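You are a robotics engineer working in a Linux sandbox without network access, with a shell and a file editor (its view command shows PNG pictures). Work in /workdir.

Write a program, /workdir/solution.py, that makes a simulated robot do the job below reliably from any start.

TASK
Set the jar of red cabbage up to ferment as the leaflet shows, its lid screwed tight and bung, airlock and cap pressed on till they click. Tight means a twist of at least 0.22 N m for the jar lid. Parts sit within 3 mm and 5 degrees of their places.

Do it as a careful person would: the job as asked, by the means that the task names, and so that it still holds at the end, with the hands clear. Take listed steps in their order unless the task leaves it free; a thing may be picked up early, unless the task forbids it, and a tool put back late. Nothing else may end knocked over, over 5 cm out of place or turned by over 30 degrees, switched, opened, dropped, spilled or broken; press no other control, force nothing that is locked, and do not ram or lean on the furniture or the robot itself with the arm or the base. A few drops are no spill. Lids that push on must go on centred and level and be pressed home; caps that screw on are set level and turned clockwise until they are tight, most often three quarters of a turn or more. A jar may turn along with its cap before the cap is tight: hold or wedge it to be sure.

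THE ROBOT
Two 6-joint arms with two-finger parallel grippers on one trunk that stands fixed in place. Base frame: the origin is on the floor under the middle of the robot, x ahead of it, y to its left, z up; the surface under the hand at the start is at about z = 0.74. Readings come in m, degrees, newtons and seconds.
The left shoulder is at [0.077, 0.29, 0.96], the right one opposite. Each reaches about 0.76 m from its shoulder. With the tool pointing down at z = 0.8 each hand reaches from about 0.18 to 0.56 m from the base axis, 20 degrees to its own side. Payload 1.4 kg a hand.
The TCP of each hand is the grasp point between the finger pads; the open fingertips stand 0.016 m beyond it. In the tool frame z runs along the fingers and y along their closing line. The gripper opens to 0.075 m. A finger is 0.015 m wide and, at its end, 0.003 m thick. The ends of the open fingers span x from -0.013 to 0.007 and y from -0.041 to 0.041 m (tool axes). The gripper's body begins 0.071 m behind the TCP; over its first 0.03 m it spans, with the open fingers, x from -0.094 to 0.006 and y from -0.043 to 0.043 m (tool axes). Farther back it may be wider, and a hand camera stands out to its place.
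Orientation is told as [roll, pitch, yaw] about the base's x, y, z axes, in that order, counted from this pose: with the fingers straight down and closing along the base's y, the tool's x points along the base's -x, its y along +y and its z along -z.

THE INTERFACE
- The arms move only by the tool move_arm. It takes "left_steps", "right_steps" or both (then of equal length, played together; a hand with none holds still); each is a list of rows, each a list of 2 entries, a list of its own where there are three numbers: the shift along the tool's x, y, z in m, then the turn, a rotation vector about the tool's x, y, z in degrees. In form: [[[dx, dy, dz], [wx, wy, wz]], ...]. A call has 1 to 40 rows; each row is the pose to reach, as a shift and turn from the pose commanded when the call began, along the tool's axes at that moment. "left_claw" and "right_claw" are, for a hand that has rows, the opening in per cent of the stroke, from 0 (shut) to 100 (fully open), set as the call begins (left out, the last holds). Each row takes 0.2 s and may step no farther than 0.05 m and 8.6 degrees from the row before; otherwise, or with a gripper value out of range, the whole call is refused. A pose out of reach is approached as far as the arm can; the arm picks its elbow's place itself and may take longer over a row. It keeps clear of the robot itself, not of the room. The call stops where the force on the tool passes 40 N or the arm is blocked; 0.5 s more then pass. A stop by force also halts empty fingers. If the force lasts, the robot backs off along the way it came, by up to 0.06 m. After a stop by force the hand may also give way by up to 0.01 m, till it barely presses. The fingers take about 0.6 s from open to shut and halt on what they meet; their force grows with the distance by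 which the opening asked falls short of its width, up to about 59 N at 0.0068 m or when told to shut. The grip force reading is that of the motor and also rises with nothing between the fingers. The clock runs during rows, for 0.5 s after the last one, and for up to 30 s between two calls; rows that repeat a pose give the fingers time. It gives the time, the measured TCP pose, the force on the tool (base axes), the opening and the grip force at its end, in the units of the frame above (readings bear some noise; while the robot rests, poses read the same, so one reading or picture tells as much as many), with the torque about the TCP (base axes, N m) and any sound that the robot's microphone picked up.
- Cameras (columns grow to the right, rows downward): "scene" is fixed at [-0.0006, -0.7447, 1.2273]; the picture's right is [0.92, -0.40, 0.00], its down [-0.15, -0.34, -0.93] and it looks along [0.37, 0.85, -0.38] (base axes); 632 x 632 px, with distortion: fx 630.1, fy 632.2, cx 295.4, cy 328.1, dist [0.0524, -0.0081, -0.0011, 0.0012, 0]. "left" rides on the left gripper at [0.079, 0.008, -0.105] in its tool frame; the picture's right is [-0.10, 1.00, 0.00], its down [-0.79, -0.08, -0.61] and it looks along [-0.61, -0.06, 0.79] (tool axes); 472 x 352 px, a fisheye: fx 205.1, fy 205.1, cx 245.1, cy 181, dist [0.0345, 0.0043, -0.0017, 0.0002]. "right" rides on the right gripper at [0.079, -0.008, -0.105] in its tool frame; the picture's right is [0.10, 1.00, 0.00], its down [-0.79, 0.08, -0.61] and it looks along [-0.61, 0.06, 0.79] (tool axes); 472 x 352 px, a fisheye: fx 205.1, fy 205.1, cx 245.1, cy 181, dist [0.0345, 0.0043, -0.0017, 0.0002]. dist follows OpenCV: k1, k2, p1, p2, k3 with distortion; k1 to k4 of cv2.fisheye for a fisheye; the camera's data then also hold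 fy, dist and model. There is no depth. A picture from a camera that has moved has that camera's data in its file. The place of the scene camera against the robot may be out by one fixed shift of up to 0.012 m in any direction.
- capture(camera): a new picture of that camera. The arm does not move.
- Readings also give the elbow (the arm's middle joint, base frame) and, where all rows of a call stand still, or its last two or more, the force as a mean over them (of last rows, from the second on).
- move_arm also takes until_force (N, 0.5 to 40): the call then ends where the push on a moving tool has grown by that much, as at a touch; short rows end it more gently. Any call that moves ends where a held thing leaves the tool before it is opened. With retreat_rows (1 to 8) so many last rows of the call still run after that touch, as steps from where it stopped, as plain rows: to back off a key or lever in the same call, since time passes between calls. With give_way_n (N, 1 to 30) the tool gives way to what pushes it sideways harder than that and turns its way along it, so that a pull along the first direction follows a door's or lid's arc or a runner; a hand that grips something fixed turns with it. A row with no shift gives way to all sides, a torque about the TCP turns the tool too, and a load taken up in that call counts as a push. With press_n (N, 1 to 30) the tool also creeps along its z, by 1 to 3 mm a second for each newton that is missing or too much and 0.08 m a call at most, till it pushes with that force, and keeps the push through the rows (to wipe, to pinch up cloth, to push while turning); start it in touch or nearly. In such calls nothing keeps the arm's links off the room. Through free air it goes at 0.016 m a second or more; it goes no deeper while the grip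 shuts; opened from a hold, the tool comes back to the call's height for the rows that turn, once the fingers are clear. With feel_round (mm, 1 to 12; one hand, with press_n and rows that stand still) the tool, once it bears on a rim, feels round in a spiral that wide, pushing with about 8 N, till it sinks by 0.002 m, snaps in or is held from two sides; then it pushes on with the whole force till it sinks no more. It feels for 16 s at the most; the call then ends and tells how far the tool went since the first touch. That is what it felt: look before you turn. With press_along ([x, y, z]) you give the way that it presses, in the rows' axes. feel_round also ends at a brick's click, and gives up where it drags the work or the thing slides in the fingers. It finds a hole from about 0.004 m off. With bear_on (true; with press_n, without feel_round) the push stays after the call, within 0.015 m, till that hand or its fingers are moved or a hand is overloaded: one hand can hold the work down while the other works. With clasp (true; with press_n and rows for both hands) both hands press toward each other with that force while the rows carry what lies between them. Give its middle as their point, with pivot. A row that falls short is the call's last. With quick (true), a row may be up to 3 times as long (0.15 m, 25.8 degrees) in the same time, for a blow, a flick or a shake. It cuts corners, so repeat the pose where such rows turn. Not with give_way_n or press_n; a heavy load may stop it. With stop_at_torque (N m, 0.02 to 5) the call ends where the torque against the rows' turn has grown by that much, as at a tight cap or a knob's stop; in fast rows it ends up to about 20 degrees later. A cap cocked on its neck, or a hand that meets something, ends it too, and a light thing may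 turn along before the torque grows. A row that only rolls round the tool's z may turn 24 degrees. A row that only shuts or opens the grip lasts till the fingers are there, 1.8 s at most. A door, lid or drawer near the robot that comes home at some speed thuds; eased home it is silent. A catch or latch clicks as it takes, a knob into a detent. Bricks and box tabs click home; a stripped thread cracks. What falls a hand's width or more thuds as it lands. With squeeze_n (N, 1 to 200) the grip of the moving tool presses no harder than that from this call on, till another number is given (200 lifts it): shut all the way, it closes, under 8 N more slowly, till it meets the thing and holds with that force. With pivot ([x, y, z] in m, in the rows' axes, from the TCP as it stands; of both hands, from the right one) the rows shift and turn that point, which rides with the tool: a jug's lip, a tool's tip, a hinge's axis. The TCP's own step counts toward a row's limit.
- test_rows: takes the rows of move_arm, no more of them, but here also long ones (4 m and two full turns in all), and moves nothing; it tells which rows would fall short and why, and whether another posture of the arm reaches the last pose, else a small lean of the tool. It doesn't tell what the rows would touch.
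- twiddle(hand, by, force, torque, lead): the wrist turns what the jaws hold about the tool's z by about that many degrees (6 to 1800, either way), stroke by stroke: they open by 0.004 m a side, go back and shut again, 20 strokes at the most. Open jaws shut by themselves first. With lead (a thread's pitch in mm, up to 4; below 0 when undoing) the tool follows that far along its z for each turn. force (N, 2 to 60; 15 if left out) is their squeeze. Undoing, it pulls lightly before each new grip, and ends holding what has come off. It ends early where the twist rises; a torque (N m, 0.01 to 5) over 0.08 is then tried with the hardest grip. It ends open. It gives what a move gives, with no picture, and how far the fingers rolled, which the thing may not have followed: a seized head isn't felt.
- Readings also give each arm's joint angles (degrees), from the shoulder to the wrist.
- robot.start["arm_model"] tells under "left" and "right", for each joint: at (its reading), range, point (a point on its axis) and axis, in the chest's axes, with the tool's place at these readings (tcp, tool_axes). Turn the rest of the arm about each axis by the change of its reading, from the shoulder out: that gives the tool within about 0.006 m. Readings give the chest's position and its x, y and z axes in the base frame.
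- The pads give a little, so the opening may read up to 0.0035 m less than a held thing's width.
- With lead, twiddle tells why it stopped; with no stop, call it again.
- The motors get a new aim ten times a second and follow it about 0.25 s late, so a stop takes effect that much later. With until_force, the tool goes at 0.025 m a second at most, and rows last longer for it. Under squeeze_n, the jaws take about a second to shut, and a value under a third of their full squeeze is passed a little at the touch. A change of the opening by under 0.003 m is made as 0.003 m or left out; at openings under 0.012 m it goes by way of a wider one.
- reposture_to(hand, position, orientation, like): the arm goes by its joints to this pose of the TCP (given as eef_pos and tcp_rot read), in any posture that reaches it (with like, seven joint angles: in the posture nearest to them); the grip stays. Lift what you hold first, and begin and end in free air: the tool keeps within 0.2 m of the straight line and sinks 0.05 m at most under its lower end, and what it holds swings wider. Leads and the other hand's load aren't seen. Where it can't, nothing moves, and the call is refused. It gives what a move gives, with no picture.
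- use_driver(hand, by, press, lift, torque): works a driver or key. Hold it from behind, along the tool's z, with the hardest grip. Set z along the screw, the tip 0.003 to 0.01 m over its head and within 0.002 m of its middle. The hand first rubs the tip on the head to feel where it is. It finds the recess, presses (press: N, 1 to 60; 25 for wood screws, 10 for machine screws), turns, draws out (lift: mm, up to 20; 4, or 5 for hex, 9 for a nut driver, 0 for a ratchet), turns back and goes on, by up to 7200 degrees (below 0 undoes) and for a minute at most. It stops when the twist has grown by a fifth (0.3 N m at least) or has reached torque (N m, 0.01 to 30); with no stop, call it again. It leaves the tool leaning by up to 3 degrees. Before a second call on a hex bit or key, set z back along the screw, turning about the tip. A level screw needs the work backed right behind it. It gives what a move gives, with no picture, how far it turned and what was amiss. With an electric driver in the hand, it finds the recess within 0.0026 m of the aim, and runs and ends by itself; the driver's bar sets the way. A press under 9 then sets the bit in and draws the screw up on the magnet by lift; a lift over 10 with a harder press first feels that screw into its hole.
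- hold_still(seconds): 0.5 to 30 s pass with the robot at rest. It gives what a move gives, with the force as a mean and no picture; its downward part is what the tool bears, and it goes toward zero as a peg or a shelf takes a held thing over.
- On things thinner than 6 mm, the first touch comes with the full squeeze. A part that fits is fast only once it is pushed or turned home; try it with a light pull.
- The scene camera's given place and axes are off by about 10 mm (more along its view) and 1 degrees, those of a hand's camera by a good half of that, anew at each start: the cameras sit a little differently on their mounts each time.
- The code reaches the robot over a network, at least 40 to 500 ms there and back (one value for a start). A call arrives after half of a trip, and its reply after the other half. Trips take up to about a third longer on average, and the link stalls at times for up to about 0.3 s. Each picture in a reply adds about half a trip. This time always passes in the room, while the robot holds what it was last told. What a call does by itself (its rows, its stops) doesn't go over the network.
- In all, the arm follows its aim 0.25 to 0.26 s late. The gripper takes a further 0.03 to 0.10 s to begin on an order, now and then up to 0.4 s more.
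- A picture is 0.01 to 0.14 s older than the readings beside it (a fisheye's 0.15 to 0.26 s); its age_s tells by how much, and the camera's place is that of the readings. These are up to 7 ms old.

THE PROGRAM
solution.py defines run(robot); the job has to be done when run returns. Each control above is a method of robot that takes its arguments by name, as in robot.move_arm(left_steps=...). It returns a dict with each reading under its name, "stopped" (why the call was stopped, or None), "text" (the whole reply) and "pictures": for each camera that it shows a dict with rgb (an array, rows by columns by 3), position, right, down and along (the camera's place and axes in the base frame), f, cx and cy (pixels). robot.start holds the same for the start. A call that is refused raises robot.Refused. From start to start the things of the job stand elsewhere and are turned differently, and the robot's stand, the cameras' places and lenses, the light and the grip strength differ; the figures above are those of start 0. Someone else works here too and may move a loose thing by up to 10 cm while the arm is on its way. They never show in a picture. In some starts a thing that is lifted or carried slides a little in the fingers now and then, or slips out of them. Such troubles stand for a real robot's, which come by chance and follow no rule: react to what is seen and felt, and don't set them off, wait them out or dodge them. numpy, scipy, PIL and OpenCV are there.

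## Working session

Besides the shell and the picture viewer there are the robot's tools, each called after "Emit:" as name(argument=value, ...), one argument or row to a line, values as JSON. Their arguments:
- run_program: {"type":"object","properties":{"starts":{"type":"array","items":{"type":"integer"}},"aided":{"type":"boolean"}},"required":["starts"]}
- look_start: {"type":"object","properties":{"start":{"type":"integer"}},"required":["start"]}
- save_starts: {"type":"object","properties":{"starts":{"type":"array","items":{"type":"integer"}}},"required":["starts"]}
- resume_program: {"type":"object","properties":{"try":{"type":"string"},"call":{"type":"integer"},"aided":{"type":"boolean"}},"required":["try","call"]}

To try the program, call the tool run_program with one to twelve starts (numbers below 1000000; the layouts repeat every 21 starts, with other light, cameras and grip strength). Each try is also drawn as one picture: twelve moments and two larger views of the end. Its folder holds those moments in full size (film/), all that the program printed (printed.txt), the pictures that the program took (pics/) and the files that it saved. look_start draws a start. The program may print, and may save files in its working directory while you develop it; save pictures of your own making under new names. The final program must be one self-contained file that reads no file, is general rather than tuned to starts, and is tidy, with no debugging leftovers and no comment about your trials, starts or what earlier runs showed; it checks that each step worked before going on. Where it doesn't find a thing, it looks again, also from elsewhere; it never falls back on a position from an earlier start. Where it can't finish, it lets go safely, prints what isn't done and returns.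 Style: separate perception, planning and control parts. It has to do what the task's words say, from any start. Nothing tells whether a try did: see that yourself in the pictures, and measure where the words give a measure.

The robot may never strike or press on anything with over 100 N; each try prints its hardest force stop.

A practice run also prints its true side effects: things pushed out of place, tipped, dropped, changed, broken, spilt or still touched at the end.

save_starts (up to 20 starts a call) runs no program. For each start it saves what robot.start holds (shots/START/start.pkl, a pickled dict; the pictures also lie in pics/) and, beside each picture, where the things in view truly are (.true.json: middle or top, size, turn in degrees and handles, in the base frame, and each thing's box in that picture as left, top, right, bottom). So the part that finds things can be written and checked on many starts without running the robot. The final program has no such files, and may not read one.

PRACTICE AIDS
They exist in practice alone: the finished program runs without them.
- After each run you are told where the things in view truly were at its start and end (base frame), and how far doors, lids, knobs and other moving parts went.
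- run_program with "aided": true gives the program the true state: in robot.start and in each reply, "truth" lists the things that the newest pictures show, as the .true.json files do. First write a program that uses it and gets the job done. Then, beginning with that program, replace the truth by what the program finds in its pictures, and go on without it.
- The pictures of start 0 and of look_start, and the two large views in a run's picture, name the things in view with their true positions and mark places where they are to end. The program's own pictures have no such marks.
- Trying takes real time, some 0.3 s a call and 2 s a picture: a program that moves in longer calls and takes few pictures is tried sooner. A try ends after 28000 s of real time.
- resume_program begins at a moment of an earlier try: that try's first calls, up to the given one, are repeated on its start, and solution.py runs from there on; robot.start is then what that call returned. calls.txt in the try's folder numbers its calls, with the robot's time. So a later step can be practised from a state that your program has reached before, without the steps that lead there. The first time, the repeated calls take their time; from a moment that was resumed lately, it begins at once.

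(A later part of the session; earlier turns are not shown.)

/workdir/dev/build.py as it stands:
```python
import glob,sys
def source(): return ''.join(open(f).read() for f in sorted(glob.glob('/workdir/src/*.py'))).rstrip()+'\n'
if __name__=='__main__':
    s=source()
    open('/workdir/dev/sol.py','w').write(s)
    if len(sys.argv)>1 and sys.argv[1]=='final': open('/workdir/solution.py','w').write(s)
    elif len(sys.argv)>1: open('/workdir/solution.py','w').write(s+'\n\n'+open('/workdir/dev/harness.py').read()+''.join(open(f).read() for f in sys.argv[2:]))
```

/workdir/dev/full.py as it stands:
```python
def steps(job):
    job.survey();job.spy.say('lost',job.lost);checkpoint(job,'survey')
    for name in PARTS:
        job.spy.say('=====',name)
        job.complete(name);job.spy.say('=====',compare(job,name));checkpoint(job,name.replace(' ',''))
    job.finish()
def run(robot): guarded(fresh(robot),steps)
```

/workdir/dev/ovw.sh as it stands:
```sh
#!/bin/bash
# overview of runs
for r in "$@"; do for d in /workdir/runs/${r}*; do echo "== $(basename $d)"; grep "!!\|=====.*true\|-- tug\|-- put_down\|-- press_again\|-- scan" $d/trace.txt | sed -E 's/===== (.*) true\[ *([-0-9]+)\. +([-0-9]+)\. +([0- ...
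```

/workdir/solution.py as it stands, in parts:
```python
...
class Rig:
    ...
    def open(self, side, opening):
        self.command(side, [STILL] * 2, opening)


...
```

```bash
cd /workdir; cat src/30_planning.py
```

```text
# =============================================================================
# Planning: clearances, grasps and paths
# =============================================================================

# Spheres in the tool (x, y, z, radius) that cover a finger, with y counted from its pad, and the hand.
FINGER_SPHERES = MM * np.array([
    (4, 1.5, 13, 3), (-3, 1.5, 13, 3), (3, 2.5, 3, 4), (-12, 2, 3, 4), (2, 4, -10, 5), (-10, 3, -10, 5),
    (-22, 2, -10, 5), (0, 7, -24, 8), (-15, 5, -24, 8), (-32, 3, -24, 8), (-3, 11, -40, 13),
    (-22, 8, -40, 12), (-42, 5, -38, 11), (-60, 4, -42, 11), (-80, 3, -48, 11), (-4, 13, -54, 16),
    (-30, 10, -54, 15), (-55, 6, -54, 13)])
HAND_SPHERES = MM * np.array(
    [(x, y, -76, 22) for x in (-10, -44, -78) for y in (-28, 0, 28)]
    + [(-44, 0, z, 38) for z in (-105, -140, -175)]
    + [(88, -8, -117, 25), (88, 8, -117, 25), (55, 0, -125, 15), (20, 0, -125, 15)])
LINK_RADII = MM * np.array([50, 50, 55, 55, 50, 50, 50, 50, 45, 45])

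BEAM = (np.array([-0.10, -0.485, 0.83]), np.array([0.16, 0.485, 0.90]))
NECK_RADIUS, JAR_HEIGHT = 0.043, 0.15
TRANSIT_GAP = 0.02

# The point of the tool that is put on a thing's axis, and the end of the shut fingers.
GRASP_POINT, FINGERTIP = np.array([0.001, 0.0, 0.008]), np.array([0.001, 0.0, 0.016])

# How a thing is gripped: height of the grasp, width there, squeeze (N).
Grip = namedtuple("Grip", "height width squeeze")
GRIPS = {
    "grid": Grip(0.036, 0.011, 25), "weight": Grip(0.0135, 0.054, 30),
    "lid": Grip(0.029, 0.046, 40), "bung": Grip(0.0275, 0.028, 25),
    "airlock": Grip(0.055, 0.034, 25), "float": Grip(0.033, 0.022, 15),
    "cap": Grip(0.0135, 0.042, 20),
}

# How a thing is tugged. Some are pinched: at a height on the axis, where they have a width.
PINCHES = {"bung": (0.024, 0.028), "airlock": (0.009, 0.008), "float": (0.028, 0.022), "cap": (0.011, 0.042)}
# On others the shut fingers bear down, with a corner in the hole or their flat side on the stem:
# how far their end then lies beyond the axis, and how far the hand is best rolled.
HOOKS = {"weight": (0.003, 55 * DEG), "lid": (0.003, 55 * DEG), "grid": (0.012, 90 * DEG)}
HOOK_GAP = 0.005
Tug = namedtuple("Tug", "side hand opening twist")

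HEADINGS = np.arange(-180, 180, 10) * DEG
TILTS = np.arange(-140, 141, 5) * DEG
ROLLS = np.array([0, -10, 10, -18, 18, -24, 24, -28, 28, -32, 32]) * DEG


def open_width(kind, T):
    return GRIPS[kind].width + 2 * (0.005 if is_lying(T) else 0.008)


def hand_on(kind, heading, tilt):
    """Pose of the tool, in a thing's own axes, that grips it with this heading and tilt."""
    R = hand_rotation(heading, tilt)
    return pose(R, UP * GRIPS[kind].height - R @ GRASP_POINT)


def robot_spheres(world, side, q, opening, load=np.zeros((0, 4))):
    """Centres and radii of spheres that cover an arm, its hand and what that holds."""
    finger = FINGER_SPHERES + [0, opening / 2, 0, 0]
    spheres = np.vstack([finger, finger * [1, -1, 1, 1], HAND_SPHERES, load])
    tool = world.tool(side, q)
    hand = spheres[:, :3] @ np.swapaxes(tool[..., :3, :3], -1, -2) + tool[..., None, :3, 3]
    _, points, axes = arm_chain(side, q + world.joint_errors(side, q))
    _, shoulder, elbow, wrist, palm, _ = np.moveaxis(points + world.errors[side][10:13], -2, 0)
    links = ([shoulder + share * (elbow - shoulder) for share in (0.5, 0.75, 1)]
             + [elbow + share * (wrist - elbow) for share in (0.25, 0.5, 0.75, 1)]
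             + [(wrist + palm) / 2, palm, palm + 0.062 * axes[..., 4, :]])
    return np.concatenate([hand, np.stack(links, -2)], -2), np.r_[spheres[:, 3], LINK_RADII]


def load_spheres(kind, T):
    """Small spheres on the rims of a thing at pose T."""
    points = np.vstack([rim_points(radius, z, 10)[0] for radius, bottom, top in SHAPES[kind] for z in (bottom, top)])
    return np.c_[carry(T, points), np.full(len(points), 1 * MM)]


def ring_distance(points, inner, outer, bottom, top):
    radius = np.hypot(points[..., 0], points[..., 1])
    across = np.maximum(inner - radius, radius - outer)
    along = np.maximum(bottom - points[..., 2], points[..., 2] - top)
    return np.hypot(np.maximum(across, 0), np.maximum(along, 0)) + np.minimum(np.maximum(across, along), 0)


def solid_rings(kind):
    if kind == "jar":
        return [(NECK_RADIUS, radius_of("jar"), 0.0, JAR_HEIGHT), (-1, NECK_RADIUS, 0.0, height_of("cabbage"))]
    if kind == "stand":
        return [(-1, 0.042, 0.0, height_of("stand"))]
    return [(-1, radius, bottom, top) for radius, bottom, top in SHAPES[kind]]


class Room:
    """What one arm has to keep clear of. moved gives things other poses; None takes them away."""

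    def __init__(self, world, side, opening, q=None, moved=None, laden=True):
        self.world, self.side, self.opening, self.margin = world, side, opening, 0.0
        poses = {name: thing.pose for name, thing in world.things.items() if thing.holder is None}
        poses.update(moved or {})
        self.solids = [(inverse(T), solid_rings(world.things[name].kind))
                       for name, T in poses.items() if T is not None]
        self.load = np.vstack([np.zeros((0, 4))] + [load_spheres(thing.kind, thing.pose)
                              for thing in world.things.values() if laden and thing.holder == side])
        other = other_side(side)
        self.other_arm = robot_spheres(world, other, PARKED[other] if q is None else q[other], STROKE)

    def solid_gaps(self, points):
        """The distance of each point from the nearest thing that stands on the table."""
        gaps = [np.full(points.shape[:-1], 1.0)]
        for back, rings in self.solids:
            local = carry(back, points)
            gaps += [ring_distance(local, *ring) for ring in rings]
        if self.world.leaflet is not None:
            x, y, z = np.moveaxis(carry(inverse(self.world.leaflet), points), -1, 0)
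            gaps.append(np.max([(LEAFLET_LEAN * z - x) / np.hypot(1, LEAFLET_LEAN), x - 0.2,
                                np.abs(y) - LEAFLET_WIDTH / 2, z - LEAFLET_HEIGHT], 0) - 0.012)
        return np.min(gaps, 0)

    def clearance(self, q):
        """The least gap between the arm and the room for each row of joint readings."""
        centres, radii = robot_spheres(self.world, self.side, np.atleast_2d(q), self.opening, self.load)
        gaps = [centres[..., 2] - TABLE_Z, length(centres - np.clip(centres, *BEAM)), self.solid_gaps(centres)]
        gaps += [ring_distance(centres - base, -1, 0.06, -0.07, 0.03) for base in ARM_BASE.values()]
        gap = (np.min(gaps, 0) - radii).min(-1)
        others, other_radii = self.other_arm
        near = length(centres - others.mean(0)).min(-1) < 0.45
        apart = length(centres[near][:, ::2, None] - others[::2]) - radii[::2, None] - other_radii[::2]
        gap[near] = np.minimum(gap[near], apart.min((1, 2), initial=1) - 0.03)
        return gap - self.margin

    def strain(self, T, lifts=(0.0,)):
        """How awkward each tool pose is, also when raised by each lift; infinite if it can't be had."""
        flat = T.reshape(-1, 4, 4)
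        cost = np.zeros(len(flat))
        for lift in lifts:
            rows = np.flatnonzero(np.isfinite(cost))
            q = self.world.joints_for(self.side, shifted(flat[rows], lift * UP))
            slack, gap = joint_room(q), np.zeros(len(rows))
            if (slack > 0).any():
                gap[slack > 0] = self.clearance(q[slack > 0])
            each = (np.exp(-np.maximum(slack, 0) / (5 * DEG)) + np.exp(-np.maximum(gap, 0) / (2 * MM))
                    + 0.15 * q[:, 4] ** 2 + 0.04 * q[:, 5] ** 2)
            cost[rows] = np.where(gap > 0, np.maximum(cost[rows], each), np.inf)
        return cost.reshape(T.shape[:-2])


def grasp_options(kind, T):
    """Tool poses that grip a thing at T, one row for each of the TILTS.

    A lying thing may also be taken from somewhat aside, with less depth to stay clear of the table.
    """
    if not is_lying(T):
        return T @ hand_on(kind, HEADINGS, TILTS[:, None])
    rolls = np.r_[ROLLS, ROLLS]
    headings = heading_of(T[2, :2]) + rolls + np.repeat([0, np.pi], len(ROLLS))
    return T @ hand_on(kind, headings, TILTS[:, None]) @ pose(p=np.outer(-0.007 * np.abs(rolls), UP))


def pick_lift(kind, T):
    """How far over its grasp the hand stops to look at a thing."""
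    return 0.035 + (height_of(kind) - GRIPS[kind].height if is_upright(T) else radius_of(kind))


def pick_strains(world, side, name, T):
    """For each of the TILTS, the easiest way to pick a thing from T or put it there, and its strain."""
    kind = world.things[name].kind
    options = grasp_options(kind, T)
    lift = pick_lift(kind, T)
    room = Room(world, side, open_width(kind, T), moved={name: T}, laden=False)
    strain = room.strain(options, (0, lift / 3, lift)) + 4 * options[..., 2, 1] ** 2
    best = strain.argmin(1)
    return options[np.arange(len(best)), best], strain.min(1)


def place_strains(world, side, name, seat, lifts):
    """For each of the TILTS, the strain of bringing a thing to its seat with the best heading."""
    kind = world.things[name].kind
    room = Room(world, side, GRIPS[kind].width + 2 * RELEASE_PLAY, moved={name: None}, laden=False)
    return room.strain(grasp_options(kind, seat), lifts).min(1) + 0.25 * np.minimum(np.abs(TILTS), 1.2) ** 2


RELEASE_PLAY, KNOB_OPENING = 0.003, 0.062
Pick = namedtuple("Pick", "side hand relay")


def plan_pick(world, name, seat, lifts, sides=SIDES):
    """How to pick a thing up so that it can go to its seat, if need be by way of a place on the table."""
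    here = world.things[name].pose
    picks = {side: pick_strains(world, side, name, here) for side in sides}
    places = {side: place_strains(world, side, name, seat, lifts) for side in SIDES}
    best, plan = np.inf, None
    for side, (hands, strain) in picks.items():
        total = strain + places[side]
        if total.min() < best:
            best, plan = total.min(), Pick(side, hands[total.argmin()], None)
    if best < RELAY_STRAIN or not any(np.isfinite(strain).any() for _, strain in picks.values()):
        return plan
    for spot in relay_spots(world, name, here):
        there = {side: pick_strains(world, side, name, spot)[1] for side in SIDES}
        onward = min((there[side] + places[side]).min() for side in SIDES)
        for side, (hands, strain) in picks.items():
            first = strain + there[side] + 0.25 * np.minimum(np.abs(TILTS), 1.2) ** 2
            if 0.3 * first.min() + onward + RELAY_COST < best:
                best, plan = 0.3 * first.min() + onward + RELAY_COST, Pick(side, hands[first.argmin()], spot)
    return plan


RELAY_STRAIN, RELAY_COST = 1.8, 0.6


def footprint(kind):
    return 0.07 if kind == "jar" else 0.05 if kind == "stand" else np.hypot(radius_of(kind), height_of(kind) / 2)


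def elbow_room(world, name, places):
    """The gap that a thing would leave to its nearest neighbour at each place."""
    gaps = [length(places - middle_of(thing.kind, thing.pose)[:2]) - footprint(thing.kind)
            for other, thing in world.things.items() if other != name and thing.holder is None]
    return np.min(gaps, 0) - footprint(world.things[name].kind)


def free_places(world, name):
    """Places on the table's middle, the roomiest first, where a thing can be put down for a while."""
    top = cv2.morphologyEx(world.free_table.astype(np.uint8), cv2.MORPH_CLOSE, np.ones((15, 15), np.uint8))
    cells = np.dstack([MAP_X, MAP_Y])
    room = np.minimum(cv2.distanceTransform(top, cv2.DIST_L2, 5) * MAP_STEP - 0.06, elbow_room(world, name, cells))
    room[(MAP_X < 0.24) | (MAP_X > 0.56) | (np.abs(MAP_Y) > 0.4)] = 0
    places = []
    while len(places) < 10 and room.max() > 0.015:
        places.append(cells[np.unravel_index(room.argmax(), room.shape)])
        room[length(cells - places[-1]) < 0.07] = 0
    return places


def relay_spots(world, name, T):
    """Poses at free places in which a thing rests as it does at T."""
    for place in free_places(world, name):
        if not is_lying(T):
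            yield pose(T[:3, :3], np.r_[place, T[2, 3]])
        else:
            for base, turn in product(ARM_BASE.values(), (-0.7, 0, 0.7)):
                yield lying(world.things[name].kind, place, heading_of(place - base[:2]) + turn)


def tug_holds(world, side, name):
    """Tool poses that hook a thing or pinch it, not always squarely; their opening and strains."""
    kind, T = world.things[name].kind, world.things[name].pose
    away = outward(side, T)
    turns = (-45, -30, -18, -10, 0, 10, 18, 30, 45)
    turn, tilt, roll = (values.ravel() * DEG for values in np.meshgrid(turns, range(15, 76, 2), range(-110, 111, 10)))
    R = hand_rotation(heading_of(away) + turn, tilt) @ rot_z(roll)
    if kind in PINCHES:
        height, width = PINCHES[kind]
        hands, opening = pose(R, carry(T, UP * height) - R @ GRASP_POINT), width + 0.032
        strain = 3 * (R[:, :, 1] @ T[:3, 2]) ** 2
    else:
        beyond, best_roll = HOOKS[kind]
        hands, opening = pose(R, T[:3, 3] + (height_of(kind) + HOOK_GAP) * UP + beyond * away - R @ FINGERTIP), 0.0
        strain = tilt ** 2 + (np.abs(roll) - best_roll) ** 2
    strain += Room(world, side, opening).strain(hands, (0, 0.015, 0.04))
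    easiest = [index for index in strain.argsort()[:100] if np.isfinite(strain[index])]
    return hands[easiest], opening, strain[easiest]


def plan_tug(world, name):
    """How the fingertips can pull a thing over the table, and turn a lying one, so that it is easier to grip."""
    thing = world.things[name]
    body = load_spheres(thing.kind, thing.pose)[:, :3]
    best, plan = np.inf, None
    for side in SIDES:
        hands, opening, strain = tug_holds(world, side, name)
        room = Room(world, side, opening, moved={name: None})
        least_gap = min(room.solid_gaps(body).min() - 3 * MM, 0.008)
        directions = rot_z(np.arange(-75, 76, 25) * DEG) @ -outward(side, thing.pose) if len(hands) else ()
        turns = (-0.7, 0, 0.7) if is_lying(thing.pose) else (0,)
        for direction, distance, turn in product(directions, (0.03, 0.06, 0.09), turns):
            twist = np.r_[distance * direction, turn * UP]
            paths = np.array([nudged(hands, share * twist) for share in (0.25, 0.5, 0.75, 1)])
            strains = strain + room.strain(paths).max(0)
            hand, moves = hands[strains.argmin()], paths[:, strains.argmin()] @ inverse(hands[strains.argmin()])
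            if np.isfinite(strains.min()) and all(room.solid_gaps(carry(T, body)).min() > least_gap for T in moves):
                end = moves[-1] @ thing.pose
                grip = min(pick_strains(world, arm, name, end)[1].min() for arm in SIDES)
                cost = strains.min() + min(grip, 5) + 15 * min(length(end[:3, 3] - ARM_BASE[arm]) for arm in SIDES)
                if cost < best:
                    best, plan = cost, Tug(side, hand, opening, twist)
    return plan


def plan_place(room, in_hand, seat, lifts):
    """The easiest tool pose that puts a held thing on its seat, turned any way about its axis."""
    spins = np.arange(-180, 180, 2 if is_lying(seat) else 5) * DEG
    options = seat @ pose(rot_z(spins)) @ inverse(in_hand)
    strain = room.strain(options, lifts) + 3 * np.abs(options[:, 2, 1])
    return options[strain.argmin()] if np.isfinite(strain.min()) else None


def plan_press(world, name):
    """The arm and the tool pose that grip a fitted part as steeply as can be, to press on it hard."""
    options = [(strain + 3 * tilt ** 2, side, hand) for side in SIDES
               for tilt, hand, strain in zip(TILTS, *pick_strains(world, side, name, world.things[name].pose))]
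    cost, side, hand = min(options, key=lambda option: option[0])
    return Pick(side, hand, None) if np.isfinite(cost) else None


Stroke = namedtuple("Stroke", "side tilt first last")


def plan_stroke(world, lid):
    """A long, easy clockwise stroke on the knob of the lid at this pose, from a first to a last heading."""
    best, plan = 0.0, None
    tilts = np.arange(0, 66, 5) * DEG
    for side in SIDES:
        headings = heading_of(outward(side, lid)) + np.arange(-90, 91, 5) * DEG
        room = Room(world, side, KNOB_OPENING, moved={"lid": lid})
        for tilt, row in zip(tilts, room.strain(lid @ hand_on("lid", headings, tilts[:, None]), (0, 0.016))):
            for count in range(4, 26):
                worst = np.lib.stride_tricks.sliding_window_view(row, count + 1).max(1)
                merit = count / (1 + worst.min() + tilt ** 2) ** 2
                if merit > best:
                    best, plan = merit, Stroke(side, tilt, headings[worst.argmin() + count], headings[worst.argmin()])
    return plan


def plan_view(room, point, across, below):
    """A tool pose from which the hand's camera sees a point from close by, at right angles to across.

    The picture is also to show the jar's near side, down to so far below the point.
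    """
    distance, heading, dip, bearing = np.meshgrid((0.17, 0.21, 0.26, 0.32, 0.4), HEADINGS,
                                                  np.array([5, 20, 35]) * DEG, np.array([10, 22, 34]) * DEG)
    sight = hand_rotation(heading, np.pi / 2 - dip)[..., 2]
    R = hand_rotation(heading, np.pi / 2 - dip - bearing)
    options = pose(R, point - distance[..., None] * sight - R @ room.world.mounts[room.side][:3, 3])
    lowest_dip = np.arctan2(distance * np.sin(dip) + below, distance * np.cos(dip) - radius_of("jar"))
    room.margin = 0.03
    cost = (room.strain(options) + 6 * distance + 2 * (dip - 20 * DEG) ** 2 + 2 * np.cos(heading - across) ** 2
            + (lowest_dip - dip - bearing > 6 * DEG))
    return options.reshape(-1, 4, 4)[cost.argmin()] if np.isfinite(cost.min()) else None


def joint_line(start, goal, step):
    count = max(1, int(np.ceil(np.abs(goal - start).max() / step)))
    return start + np.outer(np.arange(1, count + 1) / count, goal - start)


def plan_path(room, start, goal):
    """Corners of a clear path in joint space, the goal included; None if none is found."""
    ends = np.array([start, goal])
    end_gaps, end_tools = room.clearance(ends), room.world.tool(room.side, ends)

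    def is_clear(a, b):
        q = joint_line(a, b, 1.5 * DEG)
        away = length(forward(room.side, q)[:, None, :3, 3] - forward(room.side, ends)[:, :3, 3])
        needed = np.minimum((end_gaps - 2 * MM + 0.15 * away).min(1), TRANSIT_GAP)
        return np.all(room.clearance(q) > needed)

    if is_clear(start, goal):
        return [goal]
    random = np.random.default_rng(0)
    raised = [room.world.joints_for(room.side, shifted(end_tools, UP * lift)) for lift in (0.03, 0.06, 0.12, 0.2)]
    for count, scatter in ((150, 0.15), (400, 0.4)):
        between = start + random.uniform(-0.1, 1.1, (count, 1)) * (goal - start)
        nodes = np.vstack(raised + [between + random.normal(0, scatter, (count, 6))])
        nodes = nodes[joint_room(nodes) > 0]
        nodes = np.vstack([ends, nodes[room.clearance(nodes) > TRANSIT_GAP]])
        costs = length((nodes[:, None] - nodes) * [1.5, 1.5, 1.2, 0.8, 0.6, 0.3]) + 0.1
        checked = set()
        for _ in range(300):
            previous = dijkstra(costs, indices=1, return_predecessors=True)[1]
            if previous[0] < 0:
                break
            route = [0]
            while route[-1] != 1:
                route.append(previous[route[-1]])
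            for a, b in set(zip(route, route[1:])) - checked:
                checked.add((a, b))
                if not is_clear(nodes[a], nodes[b]):
                    costs[a, b] = costs[b, a] = 0
            if all(costs[a, b] for a, b in zip(route, route[1:])):
                return list(nodes[route[1:]])
    return None
```

```bash
cd /workdir; cp -r src /tmp/src_028; python3 dev/build.py dev dev/full.py; python3 -c "import ast;ast.parse(open('solution.py').read())"
```

```text
(no output)
```

Emit:
run_program(
  starts=[0,9,10,11,13,14],
  aided=true,
)

```text
start 0: the program ran to its end; ended at 919 s after 587 calls; force stops 0; side effects: none; picture: runs/028_start0/film.png
truly, at the start (base frame, m): pickling jar middle [0.513, 0.074, 0.815], turned 56.0 degrees; pressing grid middle [0.319, 0.179, 0.763], turned -15.0 degrees; pickle weight middle [0.341, 0.293, 0.748], turned 13.0 degrees; pickle weight middle [0.535, 0.238, 0.748], turned 48.0 degrees; airlock float middle [0.246, 0.07, 0.758], turned -41.0 degrees; jar lid middle [0.524, 0.382, 0.756], turned 165.0 degrees; rubber bung middle [0.426, -0.287, 0.755], turned -81.0 degrees; airlock middle [0.37, 0.044, 0.757], turned -75.0 degrees; airlock cap middle [0.349, -0.17, 0.748], turned -6.0 degrees; airlock stand middle [0.475, -0.08, 0.752], turned -90.0 degrees
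truly, at the end (base frame, m): pickling jar middle [0.512, 0.073, 0.815], turned 55.0 degrees; pressing grid middle [0.512, 0.072, 0.863], turned -1.0 degrees; pickle weight middle [0.512, 0.072, 0.852], turned -13.0 degrees; pickle weight middle [0.512, 0.072, 0.868], turned 20.0 degrees; airlock float middle [0.511, 0.074, 0.956], turned 14.0 degrees; jar lid middle [0.512, 0.073, 0.895], turned 125.0 degrees; rubber bung middle [0.512, 0.073, 0.912], turned -39.0 degrees; airlock middle [0.512, 0.073, 0.945], turned 150.0 degrees; airlock cap middle [0.512, 0.073, 0.98], turned 31.0 degrees
Fitting the weight 1: the left arm was stopped: stopped in row 6 (left hand): the held thing left the tool; the commanded pose is now the measured one.
Fitting the weight 2: the left arm was stopped: stopped in row 6 (left hand): the held thing left the tool; the commanded pose is now the measured one.

start 9: the program ran to its end; ended at 1033 s after 603 calls; force stops 0; side effects: none; picture: runs/028_start9/film.png
truly, at the start (base frame, m): pickling jar middle [0.569, 0.064, 0.815], turned 143.0 degrees; pressing grid middle [0.414, 0.333, 0.763], turned 146.0 degrees; pickle weight middle [0.591, 0.337, 0.748], turned 180.0 degrees; pickle weight middle [0.38, 0.166, 0.748], turned -98.0 degrees; airlock float middle [0.394, -0.093, 0.758], turned 2.0 degrees; jar lid middle [0.469, 0.47, 0.756], turned -2.0 degrees; rubber bung middle [0.341, -0.142, 0.755], turned 169.0 degrees; airlock middle [0.437, 0.015, 0.757], turned -108.0 degrees; airlock cap middle [0.326, -0.025, 0.748], turned 152.0 degrees; airlock stand middle [0.525, -0.08, 0.752], turned -90.0 degrees
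truly, at the end (base frame, m): pickling jar middle [0.569, 0.064, 0.815], turned 143.0 degrees; pressing grid middle [0.57, 0.063, 0.863], turned 116.0 degrees; pickle weight middle [0.569, 0.063, 0.868], turned 129.0 degrees; pickle weight middle [0.57, 0.064, 0.852], turned -68.0 degrees; airlock float middle [0.394, -0.093, 0.758], turned 2.0 degrees; jar lid middle [0.569, 0.064, 0.895], turned -44.0 degrees; rubber bung middle [0.572, 0.063, 0.923], turned -29.0 degrees; airlock middle [0.437, 0.015, 0.757], turned -108.0 degrees; airlock cap middle [0.326, -0.025, 0.748], turned 152.0 degrees
Fitting the bung: the bung isn't where it was.
Fitting the bung: the left arm was stopped: stopped in row 3 (left hand): the held thing left the tool; the commanded pose is now the measured one.
Fitting the bung: the bung isn't where it was.
Fitting the bung: the fingers missed the bung.
Fitting the bung: the bung didn't click.
Fitting the bung: the bung didn't click.
Fitting the bung: the fingers missed the bung.
GAVE UP the bung could not be fitted

start 10: the program ran to its end; ended at 924 s after 547 calls; force stops 0; side effects: none; picture: runs/028_start10/film.png
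truly, at the start (base frame, m): pickling jar middle [0.535, -0.02, 0.815], turned -90.0 degrees; pressing grid middle [0.434, 0.218, 0.763], turned 111.0 degrees; pickle weight middle [0.392, -0.056, 0.748], turned 147.0 degrees; pickle weight middle [0.539, 0.138, 0.748], turned 32.0 degrees; airlock float middle [0.508, -0.119, 0.758], turned -62.0 degrees; jar lid middle [0.474, 0.363, 0.756], turned 16.0 degrees; rubber bung middle [0.496, -0.241, 0.755], turned -103.0 degrees; airlock middle [0.536, -0.345, 0.757], turned -98.0 degrees; airlock cap middle [0.567, -0.116, 0.748], turned 1.0 degrees; airlock stand middle [0.575, -0.23, 0.752], turned -90.0 degrees
truly, at the end (base frame, m): pickling jar middle [0.527, -0.019, 0.815], turned -106.0 degrees; pressing grid middle [0.529, -0.019, 0.863], turned 69.0 degrees; pickle weight middle [0.529, -0.018, 0.852], turned 117.0 degrees; pickle weight middle [0.529, -0.018, 0.868], turned 0.0 degrees; airlock float middle [0.527, -0.021, 0.956], turned -90.0 degrees; jar lid middle [0.527, -0.019, 0.895], turned -44.0 degrees; rubber bung middle [0.527, -0.019, 0.912], turned -89.0 degrees; airlock middle [0.527, -0.019, 0.945], turned -158.0 degrees; airlock cap middle [0.527, -0.019, 0.98], turned 3.0 degrees

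start 11: the program ran to its end; ended at 895 s after 551 calls; force stops 0; side effects: none; picture: runs/028_start11/film.png
truly, at the start (base frame, m): pickling jar middle [0.542, 0.126, 0.815], turned -44.0 degrees; pressing grid middle [0.328, 0.347, 0.763], turned -96.0 degrees; pickle weight middle [0.574, 0.263, 0.748], turned -60.0 degrees; pickle weight middle [0.435, 0.335, 0.748], turned 144.0 degrees; airlock float middle [0.297, 0.112, 0.758], turned -29.0 degrees; jar lid middle [0.352, 0.573, 0.756], turned -162.0 degrees; rubber bung middle [0.454, 0.243, 0.755], turned -12.0 degrees; airlock middle [0.355, 0.016, 0.757], turned -63.0 degrees; airlock cap middle [0.488, -0.153, 0.748], turned -99.0 degrees; airlock stand middle [0.525, -0.03, 0.752], turned -90.0 degrees
truly, at the end (base frame, m): pickling jar middle [0.543, 0.126, 0.815], turned -45.0 degrees; pressing grid middle [0.544, 0.126, 0.863], turned -137.0 degrees; pickle weight middle [0.544, 0.125, 0.868], turned -70.0 degrees; pickle weight middle [0.543, 0.125, 0.852], turned 120.0 degrees; airlock float middle [0.544, 0.125, 0.956], turned -6.0 degrees; jar lid middle [0.543, 0.126, 0.895], turned 141.0 degrees; rubber bung middle [0.543, 0.126, 0.912], turned -25.0 degrees; airlock middle [0.543, 0.126, 0.945], turned 150.0 degrees; airlock cap middle [0.543, 0.126, 0.98], turned -74.0 degrees
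Fitting the weight 1: the left arm was stopped: stopped in row 6 (left hand): the held thing left the tool; the commanded pose is now the measured one.

start 13: the program ran to its end; ended at 800 s after 511 calls; force stops 0; side effects: none; picture: runs/028_start13/film.png
truly, at the start (base frame, m): pickling jar middle [0.38, 0.05, 0.815], turned 150.0 degrees; pressing grid middle [0.521, 0.168, 0.763], turned -156.0 degrees; pickle weight middle [0.785, 0.253, 0.748], turned 175.0 degrees; pickle weight middle [0.568, -0.007, 0.748], turned -146.0 degrees; airlock float middle [0.221, -0.223, 0.758], turned 164.0 degrees; jar lid middle [0.69, 0.066, 0.756], turned 172.0 degrees; rubber bung middle [0.341, -0.384, 0.755], turned -138.0 degrees; airlock middle [0.509, -0.184, 0.757], turned 152.0 degrees; airlock cap middle [0.472, -0.065, 0.748], turned 143.0 degrees; airlock stand middle [0.385, -0.216, 0.752], turned -135.0 degrees; leaflet middle [0.71, -0.254, 0.873], turned -145.0 degrees
truly, at the end (base frame, m): pickling jar middle [0.38, 0.05, 0.815], turned 148.0 degrees; pressing grid middle [0.381, 0.049, 0.863], turned 177.0 degrees; pickle weight middle [0.381, 0.049, 0.868], turned 131.0 degrees; pickle weight middle [0.382, 0.05, 0.852], turned -125.0 degrees; airlock float middle [0.379, 0.049, 0.956], turned -138.0 degrees; jar lid middle [0.38, 0.05, 0.895], turned 152.0 degrees; rubber bung middle [0.38, 0.05, 0.912], turned -73.0 degrees; airlock middle [0.38, 0.05, 0.945], turned 71.0 degrees; airlock cap middle [0.38, 0.05, 0.98], turned 163.0 degrees; cactus middle [0.354, -0.68, 0.82], turned 179.0 degrees; airlock stand middle [0.385, -0.216, 0.752], turned -135.0 degrees
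Fitting the weight 2: the weight 2 isn't where it was.

start 14: the program ran to its end; ended at 908 s after 685 calls; force stops 0; side effects: none; picture: runs/028_start14/film.png
truly, at the start (base frame, m): pickling jar middle [0.607, 0.202, 0.815], turned 5.0 degrees; pressing grid middle [0.463, 0.098, 0.763], turned 3.0 degrees; pickle weight middle [0.595, -0.014, 0.748], turned 95.0 degrees; pickle weight middle [0.615, 0.368, 0.748], turned -180.0 degrees; airlock float middle [0.515, 0.023, 0.758], turned 31.0 degrees; jar lid middle [0.429, 0.412, 0.756], turned 150.0 degrees; rubber bung middle [0.472, 0.233, 0.755], turned 108.0 degrees; airlock middle [0.376, -0.026, 0.757], turned 67.0 degrees; airlock cap middle [0.376, -0.178, 0.748], turned -6.0 degrees; airlock stand middle [0.575, -0.13, 0.752], turned -90.0 degrees
truly, at the end (base frame, m): pickling jar middle [0.607, 0.204, 0.815], turned 3.0 degrees; pressing grid middle [0.608, 0.205, 0.863], turned 21.0 degrees; pickle weight middle [0.608, 0.205, 0.852], turned 113.0 degrees; pickle weight middle [0.608, 0.205, 0.868], turned 157.0 degrees; airlock float middle [0.608, 0.204, 0.956], turned 55.0 degrees; jar lid middle [0.607, 0.204, 0.895], turned 118.0 degrees; rubber bung middle [0.607, 0.204, 0.912], turned 108.0 degrees; airlock middle [0.607, 0.204, 0.945], turned -130.0 degrees; airlock cap middle [0.607, 0.204, 0.98], turned 44.0 degrees
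Fitting the cap: the cap isn't where it was.
```

```bash
cd /workdir; bash dev/ovw.sh 028; grep -n "checkpoint\|!!\|^--" runs/028_start9/trace.txt | tail -40
```

```text
== 028_start0
grid(1,-1,123,0) !! the left arm was stopped: stopped in row 6 (left hand): the held thing left the tool; the commanded pose is now the measured one. -- scan weight 1(1,0,112,0) !! the left arm was stopped: stopped in row 6 (left hand): the held thing left the tool; the commanded pose is now the measured one. -- scan weight 2(0,0,128,0) lid(0,0,155,0) bung(0,0,172,0) -- press_again airlock airlock(0,0,205,0) float(-1,1,216,0) cap(0,0,240,0) 
== 028_start10
grid(1,-1,123,0) weight 1(0,-1,112,0) weight 2(1,0,128,0) lid(0,0,155,0) bung(0,0,172,0) -- press_again airlock airlock(0,0,205,0) float(1,-3,216,0) cap(0,0,240,0) 
== 028_start11
grid(2,0,123,0) !! the left arm was stopped: stopped in row 6 (left hand): the held thing left the tool; the commanded pose is now the measured one. -- scan weight 1(0,-1,112,0) weight 2(1,0,128,0) lid(0,0,155,0) bung(0,0,172,0) -- press_again airlock airlock(0,0,205,0) float(1,-1,216,0) -- press_again cap cap(0,0,240,0) 
== 028_start13
grid(0,0,123,0) weight 1(1,2,112,0) -- tug weight 2 !! the weight 2 isn't where it was. -- scan -- tug weight 2 weight 2(1,0,128,0) lid(0,0,155,0) bung(0,0,172,0) airlock(0,0,205,0) float(-2,0,216,0) cap(0,0,240,0) 
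== 028_start14
grid(1,0,123,0) weight 1(0,1,112,0) weight 2(1,1,128,0) lid(0,0,155,0) bung(0,0,172,0) -- press_again airlock airlock(0,0,205,0) float(1,0,216,0) !! the cap isn't where it was. -- scan cap(0,0,240,0) 
== 028_start9
grid(1,0,123,0) weight 1(1,0,112,0) weight 2(0,-1,128,0) lid(0,0,155,0) !! the bung isn't where it was. -- scan !! the left arm was stopped: stopped in row 3 (left hand): the held thing left the tool; the commanded pose is now the measured one. !! the bung isn't where it was. -- scan -- press_again bung !! the fingers missed the bung. -- scan -- press_again bung !! the bung didn't click. -- scan -- press_again bung !! the bung didn't click. -- scan -- press_again bung !! the fingers missed the bung. !! GAVE UP the bung could not be fitted 
463:-- recover
467:-- scan
486:-- grasp bung left
490:-- has_moved bung
494:-- has_moved bung
498:!! Fitting the bung: the left arm was stopped: stopped in row 3 (left hand): the held thing left the tool; the commanded pose is now the measured one.
499:-- recover
504:-- grasp bung left
508:-- has_moved bung
509:!! Fitting the bung: the bung isn't where it was.
510:-- recover
514:-- scan
537:-- grasp bung left
541:-- has_moved bung
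545:-- has_moved bung
553:-- bring bung
564:-- enter bung
595:-- press_home bung
619:-- press_again bung
620:-- grasp bung left
630:!! Fitting the bung: the fingers missed the bung.
631:-- recover
639:-- scan
662:-- press_again bung
663:-- grasp bung left
672:-- press_home bung
697:!! Fitting the bung: the bung didn't click.
698:-- recover
705:-- scan
729:-- press_again bung
730:-- grasp bung left
739:-- press_home bung
762:!! Fitting the bung: the bung didn't click.
763:-- recover
770:-- scan
790:-- press_again bung
791:-- grasp bung left
800:!! Fitting the bung: the fingers missed the bung.
801:-- recover
806:!! GAVE UP the bung could not be fitted
```

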